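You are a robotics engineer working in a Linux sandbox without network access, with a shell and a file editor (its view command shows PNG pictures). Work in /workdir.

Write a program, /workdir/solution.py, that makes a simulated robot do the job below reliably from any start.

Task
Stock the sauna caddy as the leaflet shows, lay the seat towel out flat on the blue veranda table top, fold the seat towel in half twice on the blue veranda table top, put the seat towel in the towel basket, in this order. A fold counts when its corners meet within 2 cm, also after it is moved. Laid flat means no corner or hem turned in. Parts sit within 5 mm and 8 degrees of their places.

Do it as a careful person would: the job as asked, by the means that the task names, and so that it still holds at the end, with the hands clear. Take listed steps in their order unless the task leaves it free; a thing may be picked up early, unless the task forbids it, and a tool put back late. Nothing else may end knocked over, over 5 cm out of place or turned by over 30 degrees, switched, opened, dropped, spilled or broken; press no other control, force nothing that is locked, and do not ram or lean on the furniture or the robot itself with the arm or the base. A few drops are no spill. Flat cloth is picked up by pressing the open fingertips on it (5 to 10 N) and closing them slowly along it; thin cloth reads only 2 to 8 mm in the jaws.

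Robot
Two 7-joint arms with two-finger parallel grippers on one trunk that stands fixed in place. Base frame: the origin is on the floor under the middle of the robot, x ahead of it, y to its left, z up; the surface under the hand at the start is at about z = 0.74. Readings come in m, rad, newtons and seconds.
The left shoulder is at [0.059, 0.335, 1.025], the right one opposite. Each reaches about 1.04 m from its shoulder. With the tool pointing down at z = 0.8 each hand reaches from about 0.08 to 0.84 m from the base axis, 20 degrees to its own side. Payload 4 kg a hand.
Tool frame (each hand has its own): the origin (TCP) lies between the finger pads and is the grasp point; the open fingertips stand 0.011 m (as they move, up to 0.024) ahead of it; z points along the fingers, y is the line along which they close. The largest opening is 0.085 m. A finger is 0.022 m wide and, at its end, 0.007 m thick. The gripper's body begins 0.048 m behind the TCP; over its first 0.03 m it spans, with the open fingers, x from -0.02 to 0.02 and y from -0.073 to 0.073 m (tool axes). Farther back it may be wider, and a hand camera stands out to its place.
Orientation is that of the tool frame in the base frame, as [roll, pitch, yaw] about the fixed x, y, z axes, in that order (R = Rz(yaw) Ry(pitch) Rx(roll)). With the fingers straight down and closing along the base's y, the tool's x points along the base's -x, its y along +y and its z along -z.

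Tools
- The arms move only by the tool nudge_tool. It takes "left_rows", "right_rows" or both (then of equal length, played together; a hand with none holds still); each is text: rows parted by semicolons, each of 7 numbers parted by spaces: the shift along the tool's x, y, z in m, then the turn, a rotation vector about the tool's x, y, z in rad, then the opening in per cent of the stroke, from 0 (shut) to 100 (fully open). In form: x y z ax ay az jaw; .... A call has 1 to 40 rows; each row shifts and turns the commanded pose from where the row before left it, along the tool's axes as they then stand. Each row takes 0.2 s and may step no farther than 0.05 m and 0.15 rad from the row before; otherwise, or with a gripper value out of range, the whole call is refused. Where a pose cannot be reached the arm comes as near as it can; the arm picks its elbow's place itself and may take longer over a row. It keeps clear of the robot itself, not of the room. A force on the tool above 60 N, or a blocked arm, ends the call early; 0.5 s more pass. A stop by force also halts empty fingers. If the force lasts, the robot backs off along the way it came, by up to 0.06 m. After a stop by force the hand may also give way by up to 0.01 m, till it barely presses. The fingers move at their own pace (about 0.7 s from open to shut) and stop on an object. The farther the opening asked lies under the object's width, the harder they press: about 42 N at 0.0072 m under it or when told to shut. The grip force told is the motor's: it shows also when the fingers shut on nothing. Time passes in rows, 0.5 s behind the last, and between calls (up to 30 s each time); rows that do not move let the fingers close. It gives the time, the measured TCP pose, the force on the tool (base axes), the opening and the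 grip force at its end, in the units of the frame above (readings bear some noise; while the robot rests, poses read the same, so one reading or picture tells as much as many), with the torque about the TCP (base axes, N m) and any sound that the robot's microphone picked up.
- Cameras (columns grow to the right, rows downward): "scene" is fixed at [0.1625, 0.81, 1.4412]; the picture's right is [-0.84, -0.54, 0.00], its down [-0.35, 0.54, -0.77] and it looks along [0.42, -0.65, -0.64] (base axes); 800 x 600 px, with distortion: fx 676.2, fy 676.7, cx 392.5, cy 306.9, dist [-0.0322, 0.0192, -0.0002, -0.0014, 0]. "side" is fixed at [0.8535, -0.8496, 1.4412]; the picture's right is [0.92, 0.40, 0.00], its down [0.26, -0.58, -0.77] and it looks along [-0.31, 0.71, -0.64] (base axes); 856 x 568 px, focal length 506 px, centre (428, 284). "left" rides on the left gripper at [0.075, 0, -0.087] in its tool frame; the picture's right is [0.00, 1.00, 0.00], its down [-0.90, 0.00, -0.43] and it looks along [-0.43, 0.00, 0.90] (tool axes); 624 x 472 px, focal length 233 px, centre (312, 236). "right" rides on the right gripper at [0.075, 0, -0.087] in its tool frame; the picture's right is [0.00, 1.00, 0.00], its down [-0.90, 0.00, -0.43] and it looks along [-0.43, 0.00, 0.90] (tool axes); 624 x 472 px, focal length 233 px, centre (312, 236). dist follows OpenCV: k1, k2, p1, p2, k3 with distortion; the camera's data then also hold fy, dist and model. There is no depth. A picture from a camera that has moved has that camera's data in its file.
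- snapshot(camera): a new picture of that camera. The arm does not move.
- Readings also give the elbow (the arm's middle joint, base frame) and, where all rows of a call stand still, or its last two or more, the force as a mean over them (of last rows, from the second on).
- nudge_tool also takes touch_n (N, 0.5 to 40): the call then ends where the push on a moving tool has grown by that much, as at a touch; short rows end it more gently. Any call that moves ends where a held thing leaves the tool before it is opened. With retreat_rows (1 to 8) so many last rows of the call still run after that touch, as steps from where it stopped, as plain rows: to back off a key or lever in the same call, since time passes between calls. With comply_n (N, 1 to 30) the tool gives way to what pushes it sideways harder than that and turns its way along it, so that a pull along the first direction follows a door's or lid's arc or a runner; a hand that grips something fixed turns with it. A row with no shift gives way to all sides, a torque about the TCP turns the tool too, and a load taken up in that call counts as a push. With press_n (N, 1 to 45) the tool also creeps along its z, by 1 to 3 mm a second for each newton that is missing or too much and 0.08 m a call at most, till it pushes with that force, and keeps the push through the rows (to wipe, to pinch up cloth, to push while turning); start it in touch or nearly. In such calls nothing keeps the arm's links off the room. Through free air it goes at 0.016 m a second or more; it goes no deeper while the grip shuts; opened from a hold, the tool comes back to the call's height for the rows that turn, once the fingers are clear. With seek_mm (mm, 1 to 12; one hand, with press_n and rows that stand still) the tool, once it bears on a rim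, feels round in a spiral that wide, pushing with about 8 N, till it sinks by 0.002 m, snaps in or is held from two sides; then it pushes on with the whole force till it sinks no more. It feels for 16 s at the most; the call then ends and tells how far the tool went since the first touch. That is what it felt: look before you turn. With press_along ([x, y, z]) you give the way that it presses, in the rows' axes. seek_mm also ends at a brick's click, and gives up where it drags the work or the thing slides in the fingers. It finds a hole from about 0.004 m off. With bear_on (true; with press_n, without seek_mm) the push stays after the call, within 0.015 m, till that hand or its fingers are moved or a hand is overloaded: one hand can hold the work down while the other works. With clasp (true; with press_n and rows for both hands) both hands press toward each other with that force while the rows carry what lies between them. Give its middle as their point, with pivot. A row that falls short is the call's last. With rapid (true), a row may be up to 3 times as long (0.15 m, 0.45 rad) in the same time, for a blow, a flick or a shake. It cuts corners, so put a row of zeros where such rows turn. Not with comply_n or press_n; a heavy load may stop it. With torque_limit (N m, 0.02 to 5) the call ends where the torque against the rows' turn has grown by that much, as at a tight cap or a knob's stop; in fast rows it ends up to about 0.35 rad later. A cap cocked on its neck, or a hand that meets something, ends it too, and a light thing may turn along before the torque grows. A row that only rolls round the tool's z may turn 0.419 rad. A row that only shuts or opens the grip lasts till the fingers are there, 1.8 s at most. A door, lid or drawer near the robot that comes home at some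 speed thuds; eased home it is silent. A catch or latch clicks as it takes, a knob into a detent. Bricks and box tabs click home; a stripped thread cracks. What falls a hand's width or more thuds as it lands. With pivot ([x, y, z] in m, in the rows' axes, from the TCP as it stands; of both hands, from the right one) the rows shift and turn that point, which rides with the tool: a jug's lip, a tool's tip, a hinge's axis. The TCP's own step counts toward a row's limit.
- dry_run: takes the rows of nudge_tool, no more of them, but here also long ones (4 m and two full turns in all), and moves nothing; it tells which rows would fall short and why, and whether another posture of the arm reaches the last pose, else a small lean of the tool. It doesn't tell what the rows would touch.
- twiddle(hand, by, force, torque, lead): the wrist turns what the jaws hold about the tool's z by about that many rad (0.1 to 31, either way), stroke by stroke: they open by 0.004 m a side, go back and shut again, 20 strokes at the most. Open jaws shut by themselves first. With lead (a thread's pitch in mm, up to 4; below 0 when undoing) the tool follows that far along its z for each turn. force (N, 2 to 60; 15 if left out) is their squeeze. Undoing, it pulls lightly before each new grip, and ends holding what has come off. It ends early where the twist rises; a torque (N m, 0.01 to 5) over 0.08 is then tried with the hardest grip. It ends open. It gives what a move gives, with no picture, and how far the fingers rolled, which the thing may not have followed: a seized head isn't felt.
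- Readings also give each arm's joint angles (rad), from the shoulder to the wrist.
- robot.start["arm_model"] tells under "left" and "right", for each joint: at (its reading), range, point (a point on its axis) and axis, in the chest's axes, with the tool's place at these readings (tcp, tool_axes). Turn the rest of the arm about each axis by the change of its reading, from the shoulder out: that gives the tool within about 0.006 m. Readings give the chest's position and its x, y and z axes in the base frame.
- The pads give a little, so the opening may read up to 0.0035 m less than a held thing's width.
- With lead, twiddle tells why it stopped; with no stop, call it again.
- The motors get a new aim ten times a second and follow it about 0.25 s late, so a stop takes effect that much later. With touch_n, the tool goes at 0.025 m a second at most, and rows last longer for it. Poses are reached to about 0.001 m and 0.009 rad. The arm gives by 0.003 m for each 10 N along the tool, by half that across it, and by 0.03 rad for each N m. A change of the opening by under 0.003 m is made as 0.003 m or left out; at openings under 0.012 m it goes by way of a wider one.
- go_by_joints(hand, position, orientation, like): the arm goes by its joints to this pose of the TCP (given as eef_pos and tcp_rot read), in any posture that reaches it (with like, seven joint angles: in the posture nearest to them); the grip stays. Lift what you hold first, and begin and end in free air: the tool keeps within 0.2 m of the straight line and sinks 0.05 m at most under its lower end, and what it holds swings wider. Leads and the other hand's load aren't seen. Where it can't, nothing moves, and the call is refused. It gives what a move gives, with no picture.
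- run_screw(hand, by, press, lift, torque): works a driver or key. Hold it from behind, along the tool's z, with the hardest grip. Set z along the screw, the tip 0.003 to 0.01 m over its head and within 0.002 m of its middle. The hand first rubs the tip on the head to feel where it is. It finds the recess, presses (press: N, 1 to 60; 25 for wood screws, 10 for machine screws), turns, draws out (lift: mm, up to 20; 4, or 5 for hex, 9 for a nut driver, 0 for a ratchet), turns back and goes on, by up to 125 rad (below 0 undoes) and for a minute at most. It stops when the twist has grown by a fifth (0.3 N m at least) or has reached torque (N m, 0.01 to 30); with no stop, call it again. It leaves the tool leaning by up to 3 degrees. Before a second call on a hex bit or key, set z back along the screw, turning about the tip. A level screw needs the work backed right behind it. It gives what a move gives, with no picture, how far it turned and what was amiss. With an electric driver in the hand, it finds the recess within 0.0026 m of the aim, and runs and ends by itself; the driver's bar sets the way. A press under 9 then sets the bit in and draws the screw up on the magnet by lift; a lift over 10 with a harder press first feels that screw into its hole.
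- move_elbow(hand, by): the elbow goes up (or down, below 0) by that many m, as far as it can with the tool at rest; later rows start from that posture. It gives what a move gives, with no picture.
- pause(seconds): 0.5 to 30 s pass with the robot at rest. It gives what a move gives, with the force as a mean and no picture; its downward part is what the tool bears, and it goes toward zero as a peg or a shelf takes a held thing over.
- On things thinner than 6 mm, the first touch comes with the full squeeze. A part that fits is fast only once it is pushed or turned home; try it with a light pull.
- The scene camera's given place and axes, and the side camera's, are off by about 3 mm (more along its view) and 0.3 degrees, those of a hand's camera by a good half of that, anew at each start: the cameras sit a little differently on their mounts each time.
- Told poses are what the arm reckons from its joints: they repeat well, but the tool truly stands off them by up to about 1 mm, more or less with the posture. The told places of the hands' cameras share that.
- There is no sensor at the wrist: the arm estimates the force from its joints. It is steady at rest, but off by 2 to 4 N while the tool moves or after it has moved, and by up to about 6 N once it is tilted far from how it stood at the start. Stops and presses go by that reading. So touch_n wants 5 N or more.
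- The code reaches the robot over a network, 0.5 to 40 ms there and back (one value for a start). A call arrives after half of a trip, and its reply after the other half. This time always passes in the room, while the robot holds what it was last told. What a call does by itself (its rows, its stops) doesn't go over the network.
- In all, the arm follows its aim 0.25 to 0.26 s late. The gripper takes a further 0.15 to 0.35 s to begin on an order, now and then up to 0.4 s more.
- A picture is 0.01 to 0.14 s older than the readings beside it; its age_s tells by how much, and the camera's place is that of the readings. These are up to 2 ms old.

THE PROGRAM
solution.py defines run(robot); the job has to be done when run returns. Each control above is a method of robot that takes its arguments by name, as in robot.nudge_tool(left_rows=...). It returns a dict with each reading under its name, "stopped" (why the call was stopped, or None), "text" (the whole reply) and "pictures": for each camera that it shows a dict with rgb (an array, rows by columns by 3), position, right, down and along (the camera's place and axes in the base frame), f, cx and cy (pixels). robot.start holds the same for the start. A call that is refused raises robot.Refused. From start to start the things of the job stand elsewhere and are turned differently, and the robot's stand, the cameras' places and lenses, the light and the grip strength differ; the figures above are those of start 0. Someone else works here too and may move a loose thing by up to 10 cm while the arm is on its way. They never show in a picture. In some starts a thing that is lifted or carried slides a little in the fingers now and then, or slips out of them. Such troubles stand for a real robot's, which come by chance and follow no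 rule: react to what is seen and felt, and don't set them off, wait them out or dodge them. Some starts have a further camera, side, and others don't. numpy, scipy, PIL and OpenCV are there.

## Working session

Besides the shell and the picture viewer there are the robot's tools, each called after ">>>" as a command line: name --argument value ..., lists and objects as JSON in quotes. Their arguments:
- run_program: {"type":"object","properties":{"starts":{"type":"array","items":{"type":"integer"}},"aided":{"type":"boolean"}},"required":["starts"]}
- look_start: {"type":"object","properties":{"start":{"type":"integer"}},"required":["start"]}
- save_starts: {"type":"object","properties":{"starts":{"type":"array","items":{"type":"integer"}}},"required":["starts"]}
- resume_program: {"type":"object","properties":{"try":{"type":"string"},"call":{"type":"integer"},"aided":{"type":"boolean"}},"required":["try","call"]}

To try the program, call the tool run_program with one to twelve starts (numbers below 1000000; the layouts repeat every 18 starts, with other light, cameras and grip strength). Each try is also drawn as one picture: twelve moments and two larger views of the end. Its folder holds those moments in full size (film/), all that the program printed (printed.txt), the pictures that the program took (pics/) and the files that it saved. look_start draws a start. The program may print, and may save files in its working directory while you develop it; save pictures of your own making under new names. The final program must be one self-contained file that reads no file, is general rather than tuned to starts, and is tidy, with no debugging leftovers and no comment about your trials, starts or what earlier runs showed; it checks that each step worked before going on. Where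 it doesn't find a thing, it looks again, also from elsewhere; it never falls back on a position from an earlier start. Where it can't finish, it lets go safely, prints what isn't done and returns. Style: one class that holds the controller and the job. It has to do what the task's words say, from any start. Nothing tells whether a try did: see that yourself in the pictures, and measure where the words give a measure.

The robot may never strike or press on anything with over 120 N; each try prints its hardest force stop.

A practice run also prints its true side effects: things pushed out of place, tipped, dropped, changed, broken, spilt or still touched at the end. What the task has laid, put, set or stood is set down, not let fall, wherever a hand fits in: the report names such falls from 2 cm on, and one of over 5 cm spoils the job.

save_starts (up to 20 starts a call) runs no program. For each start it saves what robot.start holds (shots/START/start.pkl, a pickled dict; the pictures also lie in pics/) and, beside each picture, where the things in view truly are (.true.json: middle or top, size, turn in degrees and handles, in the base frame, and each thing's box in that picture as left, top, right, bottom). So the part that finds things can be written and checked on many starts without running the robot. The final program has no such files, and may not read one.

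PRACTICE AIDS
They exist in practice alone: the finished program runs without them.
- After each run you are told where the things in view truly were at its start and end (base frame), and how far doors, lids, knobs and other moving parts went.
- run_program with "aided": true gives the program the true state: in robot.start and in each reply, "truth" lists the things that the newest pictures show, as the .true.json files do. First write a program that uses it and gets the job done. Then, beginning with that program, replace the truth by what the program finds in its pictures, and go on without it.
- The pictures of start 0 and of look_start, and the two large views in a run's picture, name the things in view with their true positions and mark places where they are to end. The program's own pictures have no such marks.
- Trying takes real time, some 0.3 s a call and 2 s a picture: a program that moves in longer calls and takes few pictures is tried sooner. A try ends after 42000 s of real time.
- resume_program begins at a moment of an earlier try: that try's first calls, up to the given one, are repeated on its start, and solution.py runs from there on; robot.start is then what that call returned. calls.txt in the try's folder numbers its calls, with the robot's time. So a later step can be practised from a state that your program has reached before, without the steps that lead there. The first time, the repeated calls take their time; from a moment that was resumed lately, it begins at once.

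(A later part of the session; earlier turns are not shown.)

```bash
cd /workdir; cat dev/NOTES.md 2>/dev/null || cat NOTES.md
```

```text
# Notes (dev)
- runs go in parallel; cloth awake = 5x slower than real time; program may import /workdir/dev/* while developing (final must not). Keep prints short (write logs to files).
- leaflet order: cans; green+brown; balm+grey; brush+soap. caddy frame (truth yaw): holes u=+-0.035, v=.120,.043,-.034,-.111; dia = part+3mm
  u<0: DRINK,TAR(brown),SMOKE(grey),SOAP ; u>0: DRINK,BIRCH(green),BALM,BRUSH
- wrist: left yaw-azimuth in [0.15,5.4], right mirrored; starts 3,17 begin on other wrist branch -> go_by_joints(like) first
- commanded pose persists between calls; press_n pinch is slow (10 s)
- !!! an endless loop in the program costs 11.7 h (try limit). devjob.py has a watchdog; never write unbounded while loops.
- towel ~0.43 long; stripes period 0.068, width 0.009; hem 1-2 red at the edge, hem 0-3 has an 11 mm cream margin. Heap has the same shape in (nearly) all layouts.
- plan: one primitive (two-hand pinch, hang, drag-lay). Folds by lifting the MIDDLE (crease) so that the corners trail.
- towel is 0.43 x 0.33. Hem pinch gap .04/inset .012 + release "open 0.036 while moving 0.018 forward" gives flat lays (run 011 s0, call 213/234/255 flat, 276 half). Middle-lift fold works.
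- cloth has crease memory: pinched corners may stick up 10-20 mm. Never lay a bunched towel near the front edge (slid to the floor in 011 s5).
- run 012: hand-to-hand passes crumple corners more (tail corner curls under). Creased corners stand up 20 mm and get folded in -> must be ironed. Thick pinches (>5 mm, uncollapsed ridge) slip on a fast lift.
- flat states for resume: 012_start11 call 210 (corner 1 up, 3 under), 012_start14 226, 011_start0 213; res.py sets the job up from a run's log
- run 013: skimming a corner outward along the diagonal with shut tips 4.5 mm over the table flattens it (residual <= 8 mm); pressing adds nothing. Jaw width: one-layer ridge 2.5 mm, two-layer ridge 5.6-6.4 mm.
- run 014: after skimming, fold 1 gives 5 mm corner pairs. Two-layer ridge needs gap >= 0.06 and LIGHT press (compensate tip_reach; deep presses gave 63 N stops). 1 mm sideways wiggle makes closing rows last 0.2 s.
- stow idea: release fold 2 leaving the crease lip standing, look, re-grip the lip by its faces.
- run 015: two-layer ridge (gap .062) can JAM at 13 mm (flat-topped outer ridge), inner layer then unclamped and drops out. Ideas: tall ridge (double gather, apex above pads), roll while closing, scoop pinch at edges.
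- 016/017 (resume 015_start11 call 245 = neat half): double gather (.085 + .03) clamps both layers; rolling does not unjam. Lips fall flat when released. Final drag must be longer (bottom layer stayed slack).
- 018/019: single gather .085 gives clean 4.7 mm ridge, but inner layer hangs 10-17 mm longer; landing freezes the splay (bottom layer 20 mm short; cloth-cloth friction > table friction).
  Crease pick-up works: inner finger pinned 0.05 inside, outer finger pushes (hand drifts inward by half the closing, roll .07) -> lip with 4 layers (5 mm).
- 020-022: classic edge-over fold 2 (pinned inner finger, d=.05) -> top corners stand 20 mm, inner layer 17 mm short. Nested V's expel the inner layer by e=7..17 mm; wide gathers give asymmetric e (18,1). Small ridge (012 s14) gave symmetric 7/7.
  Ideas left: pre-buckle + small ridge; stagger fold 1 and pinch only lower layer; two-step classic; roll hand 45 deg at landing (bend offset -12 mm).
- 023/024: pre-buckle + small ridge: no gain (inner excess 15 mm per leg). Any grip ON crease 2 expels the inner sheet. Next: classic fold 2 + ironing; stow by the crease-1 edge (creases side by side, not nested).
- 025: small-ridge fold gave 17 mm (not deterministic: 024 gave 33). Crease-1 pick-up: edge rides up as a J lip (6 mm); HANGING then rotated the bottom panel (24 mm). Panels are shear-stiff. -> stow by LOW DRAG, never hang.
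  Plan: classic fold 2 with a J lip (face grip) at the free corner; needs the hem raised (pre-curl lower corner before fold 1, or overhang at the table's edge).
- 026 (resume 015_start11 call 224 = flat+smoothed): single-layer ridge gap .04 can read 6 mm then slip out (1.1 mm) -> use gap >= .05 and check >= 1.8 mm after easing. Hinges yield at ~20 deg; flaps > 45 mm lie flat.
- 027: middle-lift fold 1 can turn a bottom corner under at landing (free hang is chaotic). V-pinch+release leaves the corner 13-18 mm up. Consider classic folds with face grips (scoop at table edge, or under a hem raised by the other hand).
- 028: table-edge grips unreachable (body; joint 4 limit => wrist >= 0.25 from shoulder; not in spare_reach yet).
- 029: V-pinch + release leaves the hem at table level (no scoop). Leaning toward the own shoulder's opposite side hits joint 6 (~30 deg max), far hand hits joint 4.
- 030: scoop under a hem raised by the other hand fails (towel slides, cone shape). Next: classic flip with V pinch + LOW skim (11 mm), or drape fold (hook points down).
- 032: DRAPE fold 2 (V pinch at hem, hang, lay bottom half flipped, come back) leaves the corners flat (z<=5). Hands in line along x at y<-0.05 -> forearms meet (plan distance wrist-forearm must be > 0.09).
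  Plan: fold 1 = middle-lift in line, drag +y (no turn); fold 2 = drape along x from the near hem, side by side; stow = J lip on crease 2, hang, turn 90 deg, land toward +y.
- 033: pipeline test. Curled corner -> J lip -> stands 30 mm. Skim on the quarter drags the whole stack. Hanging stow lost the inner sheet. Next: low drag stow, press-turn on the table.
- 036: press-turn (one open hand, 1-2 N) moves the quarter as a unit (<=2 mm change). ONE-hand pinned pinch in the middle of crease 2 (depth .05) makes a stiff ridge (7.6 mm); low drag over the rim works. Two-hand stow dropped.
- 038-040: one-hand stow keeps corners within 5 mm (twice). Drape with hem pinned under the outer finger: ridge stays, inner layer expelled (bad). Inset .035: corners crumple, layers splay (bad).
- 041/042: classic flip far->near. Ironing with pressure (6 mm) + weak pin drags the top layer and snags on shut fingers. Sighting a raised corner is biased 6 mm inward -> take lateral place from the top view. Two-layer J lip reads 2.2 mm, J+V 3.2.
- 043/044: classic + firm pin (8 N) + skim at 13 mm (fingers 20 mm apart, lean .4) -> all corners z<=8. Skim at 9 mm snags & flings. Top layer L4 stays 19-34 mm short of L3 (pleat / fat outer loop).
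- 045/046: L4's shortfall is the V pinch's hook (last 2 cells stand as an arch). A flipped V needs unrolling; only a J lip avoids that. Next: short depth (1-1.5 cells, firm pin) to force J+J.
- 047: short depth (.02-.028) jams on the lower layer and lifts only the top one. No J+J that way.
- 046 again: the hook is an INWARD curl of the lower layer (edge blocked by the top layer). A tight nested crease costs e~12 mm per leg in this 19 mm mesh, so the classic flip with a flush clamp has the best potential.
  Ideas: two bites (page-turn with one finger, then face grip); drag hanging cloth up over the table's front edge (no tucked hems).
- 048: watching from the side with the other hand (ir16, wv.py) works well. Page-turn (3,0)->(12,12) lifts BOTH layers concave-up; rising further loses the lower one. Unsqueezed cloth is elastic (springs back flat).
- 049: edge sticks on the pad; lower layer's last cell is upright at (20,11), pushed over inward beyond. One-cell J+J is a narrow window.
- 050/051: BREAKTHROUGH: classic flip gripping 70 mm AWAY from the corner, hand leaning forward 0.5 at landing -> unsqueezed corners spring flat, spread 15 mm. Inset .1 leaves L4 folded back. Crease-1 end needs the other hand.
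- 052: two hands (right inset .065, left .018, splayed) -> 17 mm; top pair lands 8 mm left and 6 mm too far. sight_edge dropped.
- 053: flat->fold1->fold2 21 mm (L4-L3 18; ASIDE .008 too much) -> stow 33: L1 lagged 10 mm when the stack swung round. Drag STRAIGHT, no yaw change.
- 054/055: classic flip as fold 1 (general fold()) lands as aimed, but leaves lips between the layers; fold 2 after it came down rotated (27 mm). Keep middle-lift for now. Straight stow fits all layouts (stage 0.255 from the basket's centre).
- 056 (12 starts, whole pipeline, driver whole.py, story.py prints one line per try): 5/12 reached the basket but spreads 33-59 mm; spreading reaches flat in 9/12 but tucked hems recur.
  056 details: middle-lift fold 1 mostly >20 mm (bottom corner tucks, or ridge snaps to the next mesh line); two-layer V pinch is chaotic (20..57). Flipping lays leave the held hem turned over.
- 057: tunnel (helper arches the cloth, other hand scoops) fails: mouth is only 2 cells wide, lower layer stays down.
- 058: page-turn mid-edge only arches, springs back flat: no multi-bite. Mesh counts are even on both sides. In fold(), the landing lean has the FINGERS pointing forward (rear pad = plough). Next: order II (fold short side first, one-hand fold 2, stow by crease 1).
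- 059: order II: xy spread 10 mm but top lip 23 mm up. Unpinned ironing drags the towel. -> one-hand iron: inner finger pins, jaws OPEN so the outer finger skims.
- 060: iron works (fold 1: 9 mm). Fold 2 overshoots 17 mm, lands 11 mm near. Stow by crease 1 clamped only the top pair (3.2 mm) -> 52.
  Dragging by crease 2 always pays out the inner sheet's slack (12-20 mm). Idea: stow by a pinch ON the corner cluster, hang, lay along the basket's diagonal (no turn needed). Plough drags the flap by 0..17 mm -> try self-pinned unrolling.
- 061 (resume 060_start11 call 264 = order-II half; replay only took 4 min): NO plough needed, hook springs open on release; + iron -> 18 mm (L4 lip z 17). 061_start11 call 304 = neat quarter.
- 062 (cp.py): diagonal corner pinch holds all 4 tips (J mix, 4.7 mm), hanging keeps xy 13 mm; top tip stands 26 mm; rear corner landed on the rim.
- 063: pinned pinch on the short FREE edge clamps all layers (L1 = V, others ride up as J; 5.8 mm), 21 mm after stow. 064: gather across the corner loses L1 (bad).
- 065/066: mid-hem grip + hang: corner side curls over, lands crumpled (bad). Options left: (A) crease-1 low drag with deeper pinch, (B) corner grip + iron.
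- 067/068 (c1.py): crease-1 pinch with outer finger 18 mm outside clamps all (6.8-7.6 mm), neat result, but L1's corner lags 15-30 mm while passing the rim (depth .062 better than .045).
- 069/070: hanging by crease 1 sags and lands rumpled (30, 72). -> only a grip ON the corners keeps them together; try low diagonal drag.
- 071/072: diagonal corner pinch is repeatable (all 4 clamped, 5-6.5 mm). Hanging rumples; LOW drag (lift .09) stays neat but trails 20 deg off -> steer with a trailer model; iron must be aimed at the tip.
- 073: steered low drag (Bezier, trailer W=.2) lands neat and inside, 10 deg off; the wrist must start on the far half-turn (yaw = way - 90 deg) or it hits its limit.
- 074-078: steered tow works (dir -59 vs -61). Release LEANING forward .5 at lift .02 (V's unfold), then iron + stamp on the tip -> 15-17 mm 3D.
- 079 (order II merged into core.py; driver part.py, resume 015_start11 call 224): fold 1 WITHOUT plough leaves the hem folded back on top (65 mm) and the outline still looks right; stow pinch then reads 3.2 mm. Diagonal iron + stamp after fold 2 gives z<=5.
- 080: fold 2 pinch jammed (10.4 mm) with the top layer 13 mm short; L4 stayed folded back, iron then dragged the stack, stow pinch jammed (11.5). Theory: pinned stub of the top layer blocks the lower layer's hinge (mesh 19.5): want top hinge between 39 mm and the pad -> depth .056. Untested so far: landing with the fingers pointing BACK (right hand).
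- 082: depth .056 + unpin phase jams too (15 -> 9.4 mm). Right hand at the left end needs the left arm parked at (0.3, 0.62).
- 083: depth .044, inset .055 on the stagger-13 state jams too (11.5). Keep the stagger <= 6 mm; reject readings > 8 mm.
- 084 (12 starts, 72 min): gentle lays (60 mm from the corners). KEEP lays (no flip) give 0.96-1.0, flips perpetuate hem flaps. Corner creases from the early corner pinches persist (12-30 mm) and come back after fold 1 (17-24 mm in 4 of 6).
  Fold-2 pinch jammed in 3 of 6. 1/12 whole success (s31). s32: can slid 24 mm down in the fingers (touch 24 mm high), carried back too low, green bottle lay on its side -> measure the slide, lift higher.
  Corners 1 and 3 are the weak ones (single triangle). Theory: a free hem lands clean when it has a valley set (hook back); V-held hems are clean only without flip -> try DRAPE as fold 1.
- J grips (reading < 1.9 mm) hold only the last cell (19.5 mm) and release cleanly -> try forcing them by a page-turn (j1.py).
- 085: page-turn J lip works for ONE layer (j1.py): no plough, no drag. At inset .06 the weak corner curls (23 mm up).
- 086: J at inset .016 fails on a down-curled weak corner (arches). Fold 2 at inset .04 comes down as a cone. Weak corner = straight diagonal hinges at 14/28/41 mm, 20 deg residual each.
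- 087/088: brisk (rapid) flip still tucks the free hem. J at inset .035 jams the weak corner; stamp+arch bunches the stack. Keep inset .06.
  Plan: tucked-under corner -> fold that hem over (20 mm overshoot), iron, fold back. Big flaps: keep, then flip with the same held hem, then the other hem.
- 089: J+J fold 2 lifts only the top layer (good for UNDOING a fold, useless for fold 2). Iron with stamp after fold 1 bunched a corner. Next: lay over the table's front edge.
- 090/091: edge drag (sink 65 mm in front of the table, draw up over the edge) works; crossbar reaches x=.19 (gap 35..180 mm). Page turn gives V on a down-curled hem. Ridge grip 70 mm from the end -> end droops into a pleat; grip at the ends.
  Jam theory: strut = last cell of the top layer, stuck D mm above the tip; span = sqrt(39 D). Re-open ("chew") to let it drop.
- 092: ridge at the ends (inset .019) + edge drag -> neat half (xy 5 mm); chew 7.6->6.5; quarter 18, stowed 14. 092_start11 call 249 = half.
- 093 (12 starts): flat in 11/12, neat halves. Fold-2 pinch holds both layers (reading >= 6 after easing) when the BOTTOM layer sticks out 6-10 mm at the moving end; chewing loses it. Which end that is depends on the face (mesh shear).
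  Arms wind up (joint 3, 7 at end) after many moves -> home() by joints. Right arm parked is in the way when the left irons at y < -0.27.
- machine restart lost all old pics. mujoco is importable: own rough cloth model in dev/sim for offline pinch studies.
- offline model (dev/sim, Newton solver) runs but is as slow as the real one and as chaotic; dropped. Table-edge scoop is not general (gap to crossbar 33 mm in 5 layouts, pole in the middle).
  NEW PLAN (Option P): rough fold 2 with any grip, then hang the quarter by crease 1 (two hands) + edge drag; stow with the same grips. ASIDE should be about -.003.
```

```bash
cd /workdir; sed -n 975,1620p dev/core.py
```

```text
        return False

    # ---- seeing the towel ----

    def room(self, points):
        """How far table points lie from the front edge, the basket, the caddy and the leaflet."""
        def from_box(frame, size):
            return np.linalg.norm(np.maximum(np.abs(within(frame, points)) - np.array(size[:2]) / 2, 0), axis=-1)

        stand = np.r_[placed(self.leaflet, (0.2, 0.0)), self.leaflet[2]]
        return np.stack([points[..., 0] - self.front, from_box(self.basket, BASKET), from_box(self.caddy, CADDY_SIZE),
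                         from_box(stand, (0.4, LEAFLET[1]))], -1)

    def look_down(self, hand, place, z):
        """A picture of the table round a place, at which the fingers point from a height."""
        away = unit(place - SHOULDER[hand][:2])
        yaw = SIDE[hand] * max(0.0, SIDE[hand] * bearing(away) + 0.25)
        for back in np.arange(0, 0.3, 0.01):
            pose = self.leaning(hand, place - back * away, z - TABLE, yaw, STROKE)
            if (z - TABLE) * np.linalg.norm(tool_axes(pose)[:2, 2]) < back + 0.005:
                break
        self.go(hand, pose, rest=2)
        return self.look(hand)

    def find_site(self):
        """Find the basket and the table's edge, and choose where the towel is to lie. Returns whether that worked."""
        for turn in range(4):
            shift = 0.05 * min(turn, 1) * heading(2.4 * turn)
            views = [self.look_down("right", shift + place, 1.12) for place in ((0.36, -0.2), (0.55, -0.3))]
            front, (basket, contrast) = table_front(views[0]), find_basket(views)
            self.note("front", front, "basket", basket, round(contrast, 2))
            if front is not None and contrast > 0.4:
                self.front, self.basket = front, basket
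                sites = plane_grid((0.35, -0.25), (0.65, 0.25), 0.005).reshape(-1, 2)
                spare = self.room(sites[:, None] + spaced(SQUARE * TOWEL[::-1], 0.02)).min(1) - (0.055, 0.08, 0.09, 0.06)
                crowding = np.sum(np.minimum(spare, 0) ** 2, axis=1) + 0.02 * np.sum((sites - (0.48, 0.0)) ** 2, axis=1)
                self.site = sites[np.argmin(crowding)]
                self.note("site", self.site, spare[np.argmin(crowding)])
                self.park("right")
                return True
        return False

    def map_towel(self, view):
        grid = plane_grid((self.front, self.basket[1] - 0.1), (self.front + TABLE_DEPTH - 0.05, self.caddy[1] + 0.1), CELL)
        return map_cloth(view, grid, np.all(self.room(grid) > (0.005, 0.008, 0.008, 0.008), axis=-1))

    def see_towel(self, place, z=1.13):
        """Look at the towel, from higher up or farther aside until all of it shows."""
        cloth = None
        for turn in range(4):
            cloth = self.map_towel(self.look_down("left", place + (0.01, 0.0), min(z + 0.04 * turn, 1.2)))
            if cloth is None:
                place = self.site + 0.12 * heading(2.4 * turn)
            elif cloth.cut:
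                place = (cloth.outline.min(0) + cloth.outline.max(0)) / 2
            else:
                break
        return cloth

    # ---- handling the towel ----

    def leaning(self, hand, place, lift, yaw, gap, tilt=(0.0, 0.0), other=None):
        """The most upright reachable pose with the fingertips over a place, clear of the other arm if its pose is given.

        Near the table both fingertips stay equally high, but for a tilt that is asked."""
        azimuth = bearing(np.subtract(place, SHOULDER[hand][:2]))
        yaw = azimuth + SIDE[hand] * np.clip(SIDE[hand] * (yaw - azimuth), 0.13, 5.4)
        away = heading(azimuth - yaw) * np.sign(np.linalg.norm(place - SHOULDER[hand][:2]) - 0.35)
        ways = [unit(away * (1, 0)), away] if lift < 0.03 and gap > 0.037 else [away]
        for way, lean in ((way, lean) for way in ways for lean in np.arange(0, 0.6 if way[1] == 0 else 1.2, 0.02)):
            ahead, aside = np.sin(lean) * way + tilt @ spin(yaw)
            pose = Pose(0, 0, 0, yaw, np.arcsin(np.clip(ahead / np.sqrt(1 - aside ** 2), -1, 1)), np.arcsin(aside), gap)
            axes = tool_axes(pose)
            tips = raised(place, TABLE + lift + np.abs(axes[2, :2]) @ (0.011, gap / 2 + 0.005))
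            pose = Pose(*(tips - tip_reach(gap) * axes[:, 2]), *pose[3:])
            clear = other is None or cdist([wrist(pose)], forearm(OTHER[hand], other)).min() > 0.115
            if clear and self.spare_reach(hand, pose) > 0.012:
                break
        return pose

    def nearest_yaw(self, hand, place, way):
        """The yaw nearest to the hand's own in which its fingers close along a way."""
        yaws = [self.wrist_yaw(hand, place, bearing(way) + turn) for turn in (np.pi / 2, -np.pi / 2)]
        return sorted(yaws, key=lambda choice: abs(choice[0] - self.goal[hand].yaw) + 10 * (choice[1] < 0))[0][0]

    def fits(self, hand, pose):
        """Whether a hand reaches a pose and has room there."""
        posts = self.obstacles(None)
        posts = posts[np.linalg.norm(posts[:, :2] - pose[:2], axis=1) < 0.2]
        return self.spare_reach(hand, pose) > 0.01 and self.clearance(pose, box_points(hand_boxes(pose.gap), 0.02), posts) > 0.004

    def apart(self, *poses):
        """The least distance between the hands in two poses."""
        one, other = (pose[:3] + box_points(hand_boxes(pose.gap), 0.025) @ tool_axes(pose).T for pose in poses)
        return cdist(one, other).min()

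    def park(self, *hands):
        """Take empty hands up and out of the way."""
        paths = {}
        for hand in hands:
            now = self.goal[hand]
            paths[hand] = [now if now.z > 0.88 else self.leaning(hand, now[:2], 0.13, now.yaw, now.gap),
                           self.park_pose(hand)._replace(gap=STROKE)]
        arrived = self.move(paths)
        for hand in hands:
            if not arrived or np.abs(np.subtract(self.state[hand + "_joint angles"], POSTURE)[[0, 2, 4]]).max() > 0.9:
                self.note("HOME", hand, self.state[hand + "_joint angles"])
                self.home(hand)

    def hands_at(self, hold, gap):
        places = {hand: hold[:2] + SIDE[hand] * hold.span / 2 * heading(hold.angle) for hand in SIDE}
        poses = {}
        for hand in sorted(SIDE, key=lambda hand: -places[hand][0]):
            tilt = hold.tilt * forward(hold) - SIDE[hand] * 3 * max(0.0, 0.17 - hold.span) * heading(hold.angle)
            poses[hand] = self.leaning(hand, places[hand], hold.lift, hold.angle + self.twist[hand], gap, tilt, poses.get(OTHER[hand]))
        return {hand: poses[hand] for hand in SIDE}

    def carry(self, *holds, gap=0.0, pace=0.04, **options):
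        """Lead both hands together through some holds. Returns whether they arrived."""
        steps = []
        for hold in holds:
            change = np.subtract(hold, self.hold)
            count = int(np.ceil(max((np.linalg.norm(change[:3]) + abs(change[4]) / 2) / pace, abs(change[3]) / 0.1, 1)))
            steps += [self.hands_at(Hold(*(self.hold + change * (k + 1) / count)), gap) for k in range(count)]
            self.hold = hold
        return self.move({hand: [step[hand] for step in steps] for hand in SIDE}, **options)

    def measure_hold(self):
        """Take the hold from where the shut fingertips are."""
        self.hold = hold_between(*(place + tip_reach(0) * axes[:, 2] - TABLE * UP for place, axes in map(self.tool, SIDE)))

    def grips(self, *hands):
        return all(self.goal[hand].gap == 0 and 0.0007 < self.width(hand) < 0.014 for hand in hands)

    def pinch(self, poses, drift=(0.0, 0.0), most=STROKE):
        """Close the fingertips slowly along the cloth and ease it off the table. Returns whether all hands have cloth.

        With a drift, the hands move that way as they close, so that the fingers on that side stand still."""
        closing = {}
        for hand, pose in poses.items():
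            self.go(hand, pose._replace(z=pose.z - 0.006), touch_n=6)
            self.note("touch", hand, np.round(pose, 3), round(self.tool(hand)[0][2] - pose.z, 4))
            gaps = np.linspace(pose.gap, 0.0, 1 + round(pose.gap / 0.0056))
            late = np.r_[gaps[0], gaps[:-1]]  # the fingers follow a row behind the arm
            sag = np.abs(tool_axes(pose)[2, 1:]) @ [late / 2, [tip_reach(gap) for gap in late]]
            levels = self.tool(hand)[0][2] - 0.0035 + 0.8 * (sag - sag[0])
            places = pose[:2] + np.outer(pose.gap - late, drift) / 2 + np.outer(np.arange(len(gaps)) % 2, 0.001 * heading(pose.yaw))
            closing[hand] = [Pose(*place, z, *pose[3:6], gap) for place, z, gap in zip(places, levels, gaps)]
        self.move(closing, rest=3, stroking=True)
        self.note("shut", [(self.width(hand), self.state[hand + "_ft_force"]) for hand in poses])
        if max(map(self.width, poses)) > most:
            self.peek(*poses)
            return False
        self.move({hand: [path[-1]._replace(z=path[-1].z + rise) for rise in np.geomspace(0.0015, 0.02, 9)]
                   for hand, path in closing.items()}, rest=1)
        self.note("eased", [self.width(hand) for hand in poses])
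        self.peek(*poses)
        return self.grips(*poses)

    def turn_up(self, at, floor=LAYER):
        """Turn a hem up like a page and take it by its faces. Returns whether all hands have cloth.

        The inner finger pins the cloth while the outer one lifts its edge. `at` gives the hands' poses
        by their distance inside the hem, their height, their inward tilt and their opening."""
        def poses(outer, inner, lift, rise):
            lean = rise / np.hypot(inner - outer + 0.007, rise)
            return at((outer + inner) / 2, lift, -lean, (inner - outer) / np.sqrt(1 - lean ** 2))

        pin, clear = self.JPIN, floor + 0.002
        steps = [(outer, pin, min(z, floor) - 0.003 - 0.1 * z, z - floor) for outer, z in PAGE_TURN]
        steps += [(LIP + 0.002, pin, clear, 0.005)] + [(LIP, inner, clear, 0.0) for inner in np.arange(pin - 0.004, LIP + 0.003, -0.006)]
        steps = [poses(*step) for step in steps + [(LIP + 0.002, LIP + 0.002, clear, 0.0)] * 3]
        steps += [at(LIP + 0.002, clear + rise, 0.0, 0.0) for rise in (0.0, 0.0, 0.003, 0.008, 0.015)]
        first = poses(PAGE_TURN[0][0], pin, 0.0, -floor)
        if not self.move({hand: [pose._replace(z=pose.z + 0.025)] for hand, pose in first.items()}, rest=1):
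            return False
        paths = {}
        for hand, pose in first.items():
            self.go(hand, pose._replace(z=pose.z - 0.006), touch_n=6)
            level = self.tool(hand)[0][2] - pose.z
            self.note("level", hand, round(level, 4))
            paths[hand] = [late[hand]._replace(z=late[hand].z + level, gap=step[hand].gap) for late, step in zip(steps[:1] + steps, steps)]
        self.move(paths, rest=1, stroking=True)
        self.note("eased", [self.width(hand) for hand in first])
        self.peek(*first)
        return self.grips(*first)

    def drop(self, *hands):
        """Open the fingers where they are and leave."""
        self.move({hand: [self.goal[hand]._replace(z=self.goal[hand].z + 0.001, gap=0.03)] for hand in hands}, rest=3)
        self.park(*hands)

    def pinch_tip(self, hand, tip, inward):
        """Pinch the cloth just inside a tip of its outline, and deeper in if that fails."""
        for depth in (0.02, 0.035, 0.06):
            place = tip + depth * inward
            pose = self.leaning(hand, place, 0.0, self.nearest_yaw(hand, place, inward), 0.04)
            if self.fits(hand, pose) and pose.x > self.front + 0.015 and self.apart(pose, self.goal[OTHER[hand]]) > 0.03:
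                above = self.leaning(hand, place, 0.14, pose.yaw, pose.gap)
                if self.go(hand, above, pose._replace(z=pose.z + 0.04)) and self.pinch({hand: pose}):
                    return True
                self.set_gap(hand, 0.04, rest=2)
                self.go(hand, above)
        return False

    def choose_twist(self, holds, gap):
        """Turn each hand's camera inward or outward, so that both have room in some holds. Returns whether they do."""
        options = {hand: [] for hand in SIDE}
        for halves in range(-1, 4):
            self.twist = {hand: SIDE[hand] * np.pi * halves for hand in SIDE}
            for hand in SIDE:
                poses = [self.hands_at(hold, gap)[hand] for hold in holds]
                strain = max(abs(pose.yaw - hold.angle - self.twist[hand]) for pose, hold in zip(poses, holds))
                if strain < 0.5 and all(self.fits(hand, pose) for pose in poses):
                    options[hand].append((self.twist[hand], 0.05 * strain + 0.0005 * halves, poses))
        best = -np.inf
        for (left, left_cost, left_poses), (right, right_cost, right_poses) in product(*options.values()):
            apart = min(0.05, *map(self.apart, left_poses, right_poses))
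            if apart > 0.02 and apart - left_cost - right_cost > best:
                best, self.twist = apart - left_cost - right_cost, {"left": left, "right": right}
        return best > -np.inf

    def plan_lay(self, grip, gap, end, way, length, sweep):
        """The holds that lift cloth till a length hangs free, draw it down along a way to an end and sweep on from there.

        Away from the robot it is drawn up over the table's edge, which combs its free hem out.
        Returns None where the hands have no room."""
        if way[0] > 0.5:
            high = Hold(max(self.front - 0.04, CROSSBAR + 0.016), end.y, length + 0.05, end.angle, grip.span)
            down = [high._replace(lift=length - self.SINK), high._replace(x=self.front + 0.02, lift=length - self.SINK + 0.005),
                    high._replace(x=self.front + 0.45 * length, lift=0.72 * length)]
        else:
            high = Hold(*(end[:2] - (length + 0.035) * way), length + 0.05, end.angle, grip.span)
            down = [high._replace(lift=length + 0.012), shifted(high, 0.05 * way)._replace(lift=length - 0.012)]
        plan = Lay(grip, [Hold(*(2 * np.array(grip[:2]) + high[:2]) / 3, high.lift, grip.angle, grip.span), high],
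                   down + [shifted(end, -0.02 * way, 0.022), end], [shifted(end, ahead * way)._replace(lift=lift) for ahead, lift in sweep])
        if grip.x - grip.span / 2 * abs(np.cos(grip.angle)) > self.front + 0.012 and self.choose_twist([grip, *plan.up, *plan.down, *plan.off], gap):
            return plan
        self.note("no room", np.round(grip, 3), np.round(end, 3))
        return None

    def approach(self, hold, gap):
        """Bring both open hands over a hold. Returns whether they got there."""
        self.park(*SIDE)
        self.hold = Hold(0.45, 0.0, 0.25, np.pi / 2, 0.5)
        ready = self.move({hand: [pose] for hand, pose in self.hands_at(self.hold, gap).items()})
        ready = ready and self.carry(hold._replace(lift=0.14), gap=gap)
        self.hold = hold._replace(lift=0.02)
        return ready

    def pinch_pair(self, hold, gap, most=0.009):
        """Pinch the cloth at both places of a hold, whose tilt pins it under the forward or the rear fingers.
< truncated lines 253-396 >
...f a pinned stroke toward a tip, by opening, push and slope; None where the hand has no room."""
        for swerve, turn in product((0.0, 0.35, -0.35, 0.7, -0.7), (0.0, np.pi)):
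            along = way @ spin(swerve)
            yaw, slack = self.wrist_yaw(hand, tip, self.nearest_yaw(hand, tip, along) + turn)

            def pose(gap, lift, rise):
                return self.leaning(hand, tip + (gap / 2 - PIN) * along, floor + lift + min(rise, 0.0), yaw, gap,
                                    rise / np.hypot(gap + 0.007, rise) * along)

            if slack > 0.08 and (floor or all(self.fits(hand, pose(gap, 0.0, 0.004)) for gap in (0.014, STROKE))):
                return pose
        return None

    def iron(self, tips, floor=0.0):
        """Flatten tips of the cloth: one finger pins it, and as the jaws open the other one skims outward over the tip.

        `tips` has, for each hand, the point where a tip belongs, the way outward, and how deep it is turned in.
        The outer finger rises as it meets a turned-in tip, to turn it like a page, and ends by pressing it down."""
        strokes = {hand: self.stroke(hand, tip, way, floor) for hand, (tip, way, _) in tips.items()}
        strokes = {hand: pose for hand, pose in strokes.items() if pose}
        self.note("iron", list(strokes), [round(1000 * tips[hand][2]) for hand in strokes])
        gaps = np.arange(0.012, PIN - 0.004, 0.004)
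        if not strokes or not self.move({hand: [pose(gaps[0], lift, SKIM) for lift in (0.1, 0.03)]
                                         for hand, pose in strokes.items()}, rest=1):
            return
        paths = {}
        for hand, pose in strokes.items():
            self.go(hand, pose(gaps[0], -0.004, SKIM), touch_n=6)
            level = self.tool(hand)[0][2] - pose(gaps[0], 0.0, SKIM).z - 0.002
            self.note("level", hand, round(level + 0.002, 4))
            cut = tips[hand][2]
            rises = np.interp(gaps + 0.007 - PIN + 2 * cut, (0.003, 0.012), (self.LOW, 0.011)) if cut else np.full(len(gaps), SKIM)
            steps = list(zip(gaps, rises)) + [(gaps[-1], rise) for rise in (rises[-1], SKIM, 0.0, -0.003, -0.005, -0.005)]
            steps += [(gaps[-1] - shut, -0.005) for shut in self.ARCH] + [(gaps[-1] - self.ARCH[-1], rise) for rise in (-0.005, SKIM)]
            paths[hand] = [pose(gap, level, rise)._replace(gap=next_gap) for (gap, rise), (next_gap, _) in zip(steps[:1] + steps, steps)]
        self.move(paths, rest=2, stroking=True)
        self.peek(*strokes)
        for lift in (0.03, 0.1):
            self.move({hand: [pose(steps[-1][0], lift, SKIM)] for hand, pose in strokes.items()})

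    def smooth(self, cloth, corners, least):
        """Iron those corners of the flat towel that lack some least length, two at a time."""
        self.park(*SIDE)
        for edge in edges(corners, heading(0.0)):
            cuts = cdist(edge, cloth.outline).min(1)
            self.iron({hand: (tip, unit(np.sign(within(np.r_[corners.mean(0), bearing(edge[1] - edge[0])], tip)) @ spin(-bearing(edge[1] - edge[0]))),
                              max(cut, 0.014) * (cut > 0.007))
                       for hand, tip, cut in zip(("right", "left"), edge, cuts) if cut >= least})
            self.peek(*SIDE)
        self.park(*SIDE)

    def lies_as(self, cloth, size, stray, misfit):
        """The corners, long side first, if the cloth lies as a rectangle of a size within some limits; otherwise None."""
        if cloth is None or cloth.cut:
            return None
        corners, strayed = fit_sheet(cloth)
        sides = np.linalg.norm(np.roll(corners, -1, 0) - corners, axis=1)
        first = int(sides[0] + sides[2] < sides[1] + sides[3])
        errors = np.roll(sides, -first) - np.tile(size, 2)
        self.note("sheet", np.round(errors * 1000), "stray", round(strayed * 1000, 1), "area", round(cloth.area / np.prod(size), 3))
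        return np.roll(corners, -first, 0) if strayed < stray and np.abs(errors).max() < misfit else None

    def choose_lay(self, cloth, corners):
        """The kind of lay that best mends a towel which lies nearly flat.

        A lay opens what is turned up at the trailing hem; what is tucked under has to pass over the table's edge."""
        near, far = (cdist(edge, cloth.outline).min(1).max() > self.CUT for edge in edges(corners, heading(0.0)))
        length, width = (np.linalg.norm(np.diff(edges(corners, heading(angle)), axis=1), axis=-1).min() for angle in (0.0, np.pi / 2))
        if self.last_lay in ("flip", "peel") and (far or width < TOWEL[1] - 0.01):
            return "near"
        if length < TOWEL[0] - 0.012:
            return "flip" if self.last_lay == "side" and width > TOWEL[1] - 0.01 and not near else "far" if self.last_lay == "side" else "side"
        if self.last_lay != "far" and (near or not far and self.last_lay != "near"):
            return "far"
        return "near" if self.last_lay == "far" and width < TOWEL[1] - 0.01 else "flip"

    def spread(self, cloth, turn, wish):
        """Open the towel further: by a hem where one shows, if possible with the kind of lay wished for, otherwise by its tips."""
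        options = []
        for hem in find_hems(cloth) if self.stalled < 3 else []:
            far = leftward(hem.line[-1] - hem.line[0])[0] < 0
            for kind in ["side"] if hem.drop == TOWEL[0] else ["far"] if far else ["peel"] if wish == "peel" else ["near", "flip"]:
                options.append((hem.merit + (kind == wish) + 0.15 * (kind == "far") - 0.1 * (kind == "flip") - 0.2 * (kind == self.last_lay), hem, kind))
        options.sort(key=lambda option: -option[0])
        self.note("hems", wish, [(np.round(hem.line[[0, -1]], 3).tolist(), round(float(merit), 2), kind) for merit, hem, kind in options[:3]])
        if any(self.lay_by_hem(cloth, hem, kind) for _, hem, kind in options[:10]):
            self.stalled = self.stalled + 1 if cloth.area < 0.75 * np.prod(TOWEL) else 0
        else:
            self.stalled, self.last_lay = 0, None
            self.open_heap(cloth, turn)

    def halve(self, corners):
        """Pinch a ridge along the flat towel's middle, let both halves hang from it, and lay them down together."""
        middle, gap = edges(corners, heading(0.0)).mean(0), self.RIDGE
        grip = hold_between(*raised([inset(middle, -self.INSET0), inset(middle, self.INSET0)], 0.0))
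        end = Hold(self.site[0] + 0.01, self.site[1], 0.012, np.pi / 2, grip.span)
        plan = self.plan_lay(grip, gap, end, heading(0.0), TOWEL[1] / 2 - LIP, self.SWEEP1)
        if plan is not None and self.pinch_pair(grip, gap):
            self.lay(plan)
        else:
            self.drop(*SIDE)

    def fold(self, grips, least, sweep):
        """Pinch an edge and lay it over. `grips` has a point of the edge and its goal for each hand.

        Returns whether the jaws caught the least thickness and kept it to the end."""
        ways = {hand: unit(goal - edge) for hand, (edge, goal) in grips.items()}
        yaws = {hand: self.nearest_yaw(hand, (edge + goal) / 2, ways[hand]) for hand, (edge, goal) in grips.items()}
        depth, gap, down = self.DEPTH, self.DEPTH + 0.012, sweep[0][1]
        flap = np.mean([np.linalg.norm(goal - edge) for edge, goal in grips.values()]) / 2 - depth

        def at(hand, share, along, lift, tilt, gap=0.0):
            edge, goal = grips[hand]
            return self.leaning(hand, edge + share * (goal - edge) + along * ways[hand], lift, yaws[hand], gap, tilt * ways[hand])

        def lead(*points, **options):
            return self.move({hand: [at(hand, *point) for point in points] for hand in grips}, **options)

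        self.park(*SIDE)
        ready = lead(*((0, depth - gap / 2, lift, 0.05, gap) for lift in (0.12, 0.025)), rest=1)
        if not (ready and self.pinch({hand: at(hand, 0, depth - gap / 2, 0.0, 0.05, gap) for hand in grips}, unit(sum(ways.values())), self.MOST)
                and min(map(self.width, grips)) > least):
            self.drop(*grips)
            return False
        self.true_corners("pinched")
        held = lead(*((0.5, -flap * np.cos(swing), 0.85 * flap * np.sin(swing), LEAN * max(0.0, swing - 1.2) / 1.1)
                      for swing in np.arange(0.5, 2.4, 0.3)), pace=0.03, rest=1) and self.grips(*grips)
        held = lead((1, -depth - 0.012, 0.035, LEAN), (1, -depth, down, LEAN), pace=0.015, rest=1) and held
        self.true_corners("down")
        self.peek(*grips)
        lead((1, sweep[0][0] - depth, down, LEAN, 0.028), rest=3)
        self.peek(*grips)
        lead(*((1, ahead - depth, lift, LEAN, 0.028) for ahead, lift in sweep[1:]), pace=0.012)
        lead((1, sweep[-1][0] - depth, 0.1, 0.0, 0.028))
        self.true_corners("left")
        return held

    def fold_second(self, corners, attempt):
        """Bring the halved towel's left end over to the right one; each attempt takes it at another place."""
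        moving, goal = edges(corners, heading(-np.pi / 2))
        way, along = unit(goal.mean(0) - moving.mean(0)), self.INSET2 + (0.0, -0.015, 0.012)[attempt % 3]
        grips = {"left": (inset(moving, along), inset(goal, along) + self.ASIDE * leftward(way) + self.OVER2 * way)}
        self.fold(grips, self.LEAST, self.SWEEP2)
        self.park(*SIDE)

    def crease_grip(self, corners):
        """The hold and the opening for taking the folded towel by both ends of its first crease."""
        crease, gap = edges(corners, heading(0.0))[1], self.DEPTH3 + 0.016
        edge = hold_between(*raised([inset(crease, -self.INSET3[0]), inset(crease, self.INSET3[1])], 0.0))
        return shifted(edge, (gap / 2 - self.DEPTH3) * forward(edge))._replace(tilt=-self.TILT3), gap

    def square_up(self, corners):
        """Let the folded towel's four layers hang from the first crease, and lay them down together."""
        grip, gap = self.crease_grip(corners)
        end = Hold(self.site[0] - 0.01, self.site[1], 0.014, np.pi / 2, grip.span, self.LEAN3)
        plan = self.plan_lay(grip, gap, end, heading(0.0), TOWEL[1] / 2 - self.DEPTH3 + 0.01, self.SWEEP3)
        if plan is not None and self.pinch_pair(grip, gap, 0.014):
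            self.lay(plan)
        else:
            self.drop(*SIDE)

    def stow(self, corners):
        """Pinch the folded towel's four corners together and tow it by them over the rim, steering it square with the basket."""
        tip = corners[np.argmin(corners.sum(1))]
        way, depth, gap = unit(tip - corners.mean(0)), 0.06, 0.074
        grip = tip - depth * way
        yaw = self.wrist_yaw("right", grip, bearing(way) - np.pi / 2)[0]
        pose = self.leaning("right", grip + gap / 2 * way, 0.0, yaw, gap, -0.06 * way)
        self.park("left")
        ready = self.go("right", *(pose._replace(z=pose.z + lift) for lift in (0.1, 0.025)), rest=1)
        if not (ready and self.pinch({"right": pose}, -way, self.MOST) and self.width("right") > 0.004):
            self.drop("right")
            return False
        self.true_corners("pinched")
        along = heading(self.basket[2] - bearing(TOWEL))
        end = self.basket[:2] + (np.hypot(*TOWEL) / 4 - depth - 0.003) * along
        points, turns = plan_tow(grip, way, end, along, self.front + 0.03)
        done = np.r_[0, np.cumsum(np.linalg.norm(np.diff(points, axis=0), axis=1))]
        lifts = np.minimum(np.interp(done, (0, 0.03, 0.1), (0.03, 0.06, 0.09)),
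                           np.interp(done[-1] - done, (0, 0.015, 0.07, 0.15), (0.025, 0.035, 0.065, 0.09)))
        self.note("tow", round(np.degrees(bearing(along))), round(np.degrees(bearing(way) + turns[-1])), np.round(points[::6], 3).tolist())
        path = [self.leaning("right", point, lift, yaw + turn, 0.0) for point, turn, lift in zip(points, turns, lifts)]
        held = self.go("right", *path[:9], pace=0.02)
        self.true_corners("third")
        held = self.go("right", *path[9:17], pace=0.02)
        self.true_corners("two")
        held = self.go("right", *path[17:], pace=0.02) and self.grips("right")
        self.true_corners("down")
        along = way @ spin(-turns[-1])
        for ahead, lift, tilt, gap in ((0.0, 0.02, LEAN, 0.0), (0.008, 0.02, LEAN, 0.036), (0.008, 0.085, 0.0, 0.036)):
            self.go("right", self.leaning("right", end + ahead * along, lift, path[-1].yaw, gap, tilt * along), rest=2)
        self.true_corners("left")
        if held:
            self.iron({"right": (end + 0.056 * along, along, 0.0)}, 0.005)
        self.park("right")
        return held

    def tend_towel(self, stage=HEAPED):
        """Spread, fold and stow the towel, going by how it lies after each step. Returns whether it ends in the basket."""
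        place, attempt = self.site, 0
        for turn in range(self.ROUNDS):
            cloth = self.see_towel(place, 1.13 if stage < QUARTERED else 1.0)
            self.tell("round")
            place = self.site
            if cloth is None:
                continue
            quarter = self.lies_as(cloth, np.array(TOWEL) / 2, 0.02, 0.025) if stage >= QUARTERED else None
            half = self.lies_as(cloth, (TOWEL[0], TOWEL[1] / 2), 0.014, 0.016) if stage >= HALVED and quarter is None else None
            whole = self.lies_as(cloth, TOWEL, 0.07, 0.05) if quarter is None and half is None else None
            cut = cdist(whole, cloth.outline).min(1).max() if whole is not None else 1.0
            if quarter is not None and (stage < STOWED or attempt < 3):
                attempt, stage = attempt * (stage == STOWED) + 1, STOWED
                self.inspect("quarter", quarter)
                self.note("STEP stow")
                if self.stow(quarter):
                    return True
                place = quarter.mean(0)
            elif half is not None and (stage < QUARTERED or attempt < 3):
                attempt, stage = (attempt + 1) * (stage == QUARTERED), QUARTERED
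                self.inspect("half", half)
                self.note("STEP second")
                self.fold_second(half, attempt)
                place = half.mean(0) - (0.0, 0.1)
            elif stage < SMOOTHED and 0.006 < cut < 0.045 and self.lies_as(cloth, TOWEL, 0.045, 0.014) is not None:
                self.note("STEP smooth", cut)
                self.smooth(cloth, whole, 0.006)
                stage = SMOOTHED
            elif cut < self.CUT and self.lies_as(cloth, TOWEL, self.CUT + 0.001, 0.012) is not None:
                self.inspect("flat", whole)
                self.note("STEP first")
                self.halve(whole)
                stage, place = HALVED, self.site - (0.06, 0.0)
            else:
                self.note("STEP spread")
                folded = stage >= HALVED and 0.45 < cloth.area / np.prod(TOWEL) < 0.7
                self.spread(cloth, turn, "peel" if folded else None if whole is None else self.choose_lay(cloth, whole))
                stage = HEAPED
        return False


def run(robot):
    pass
```

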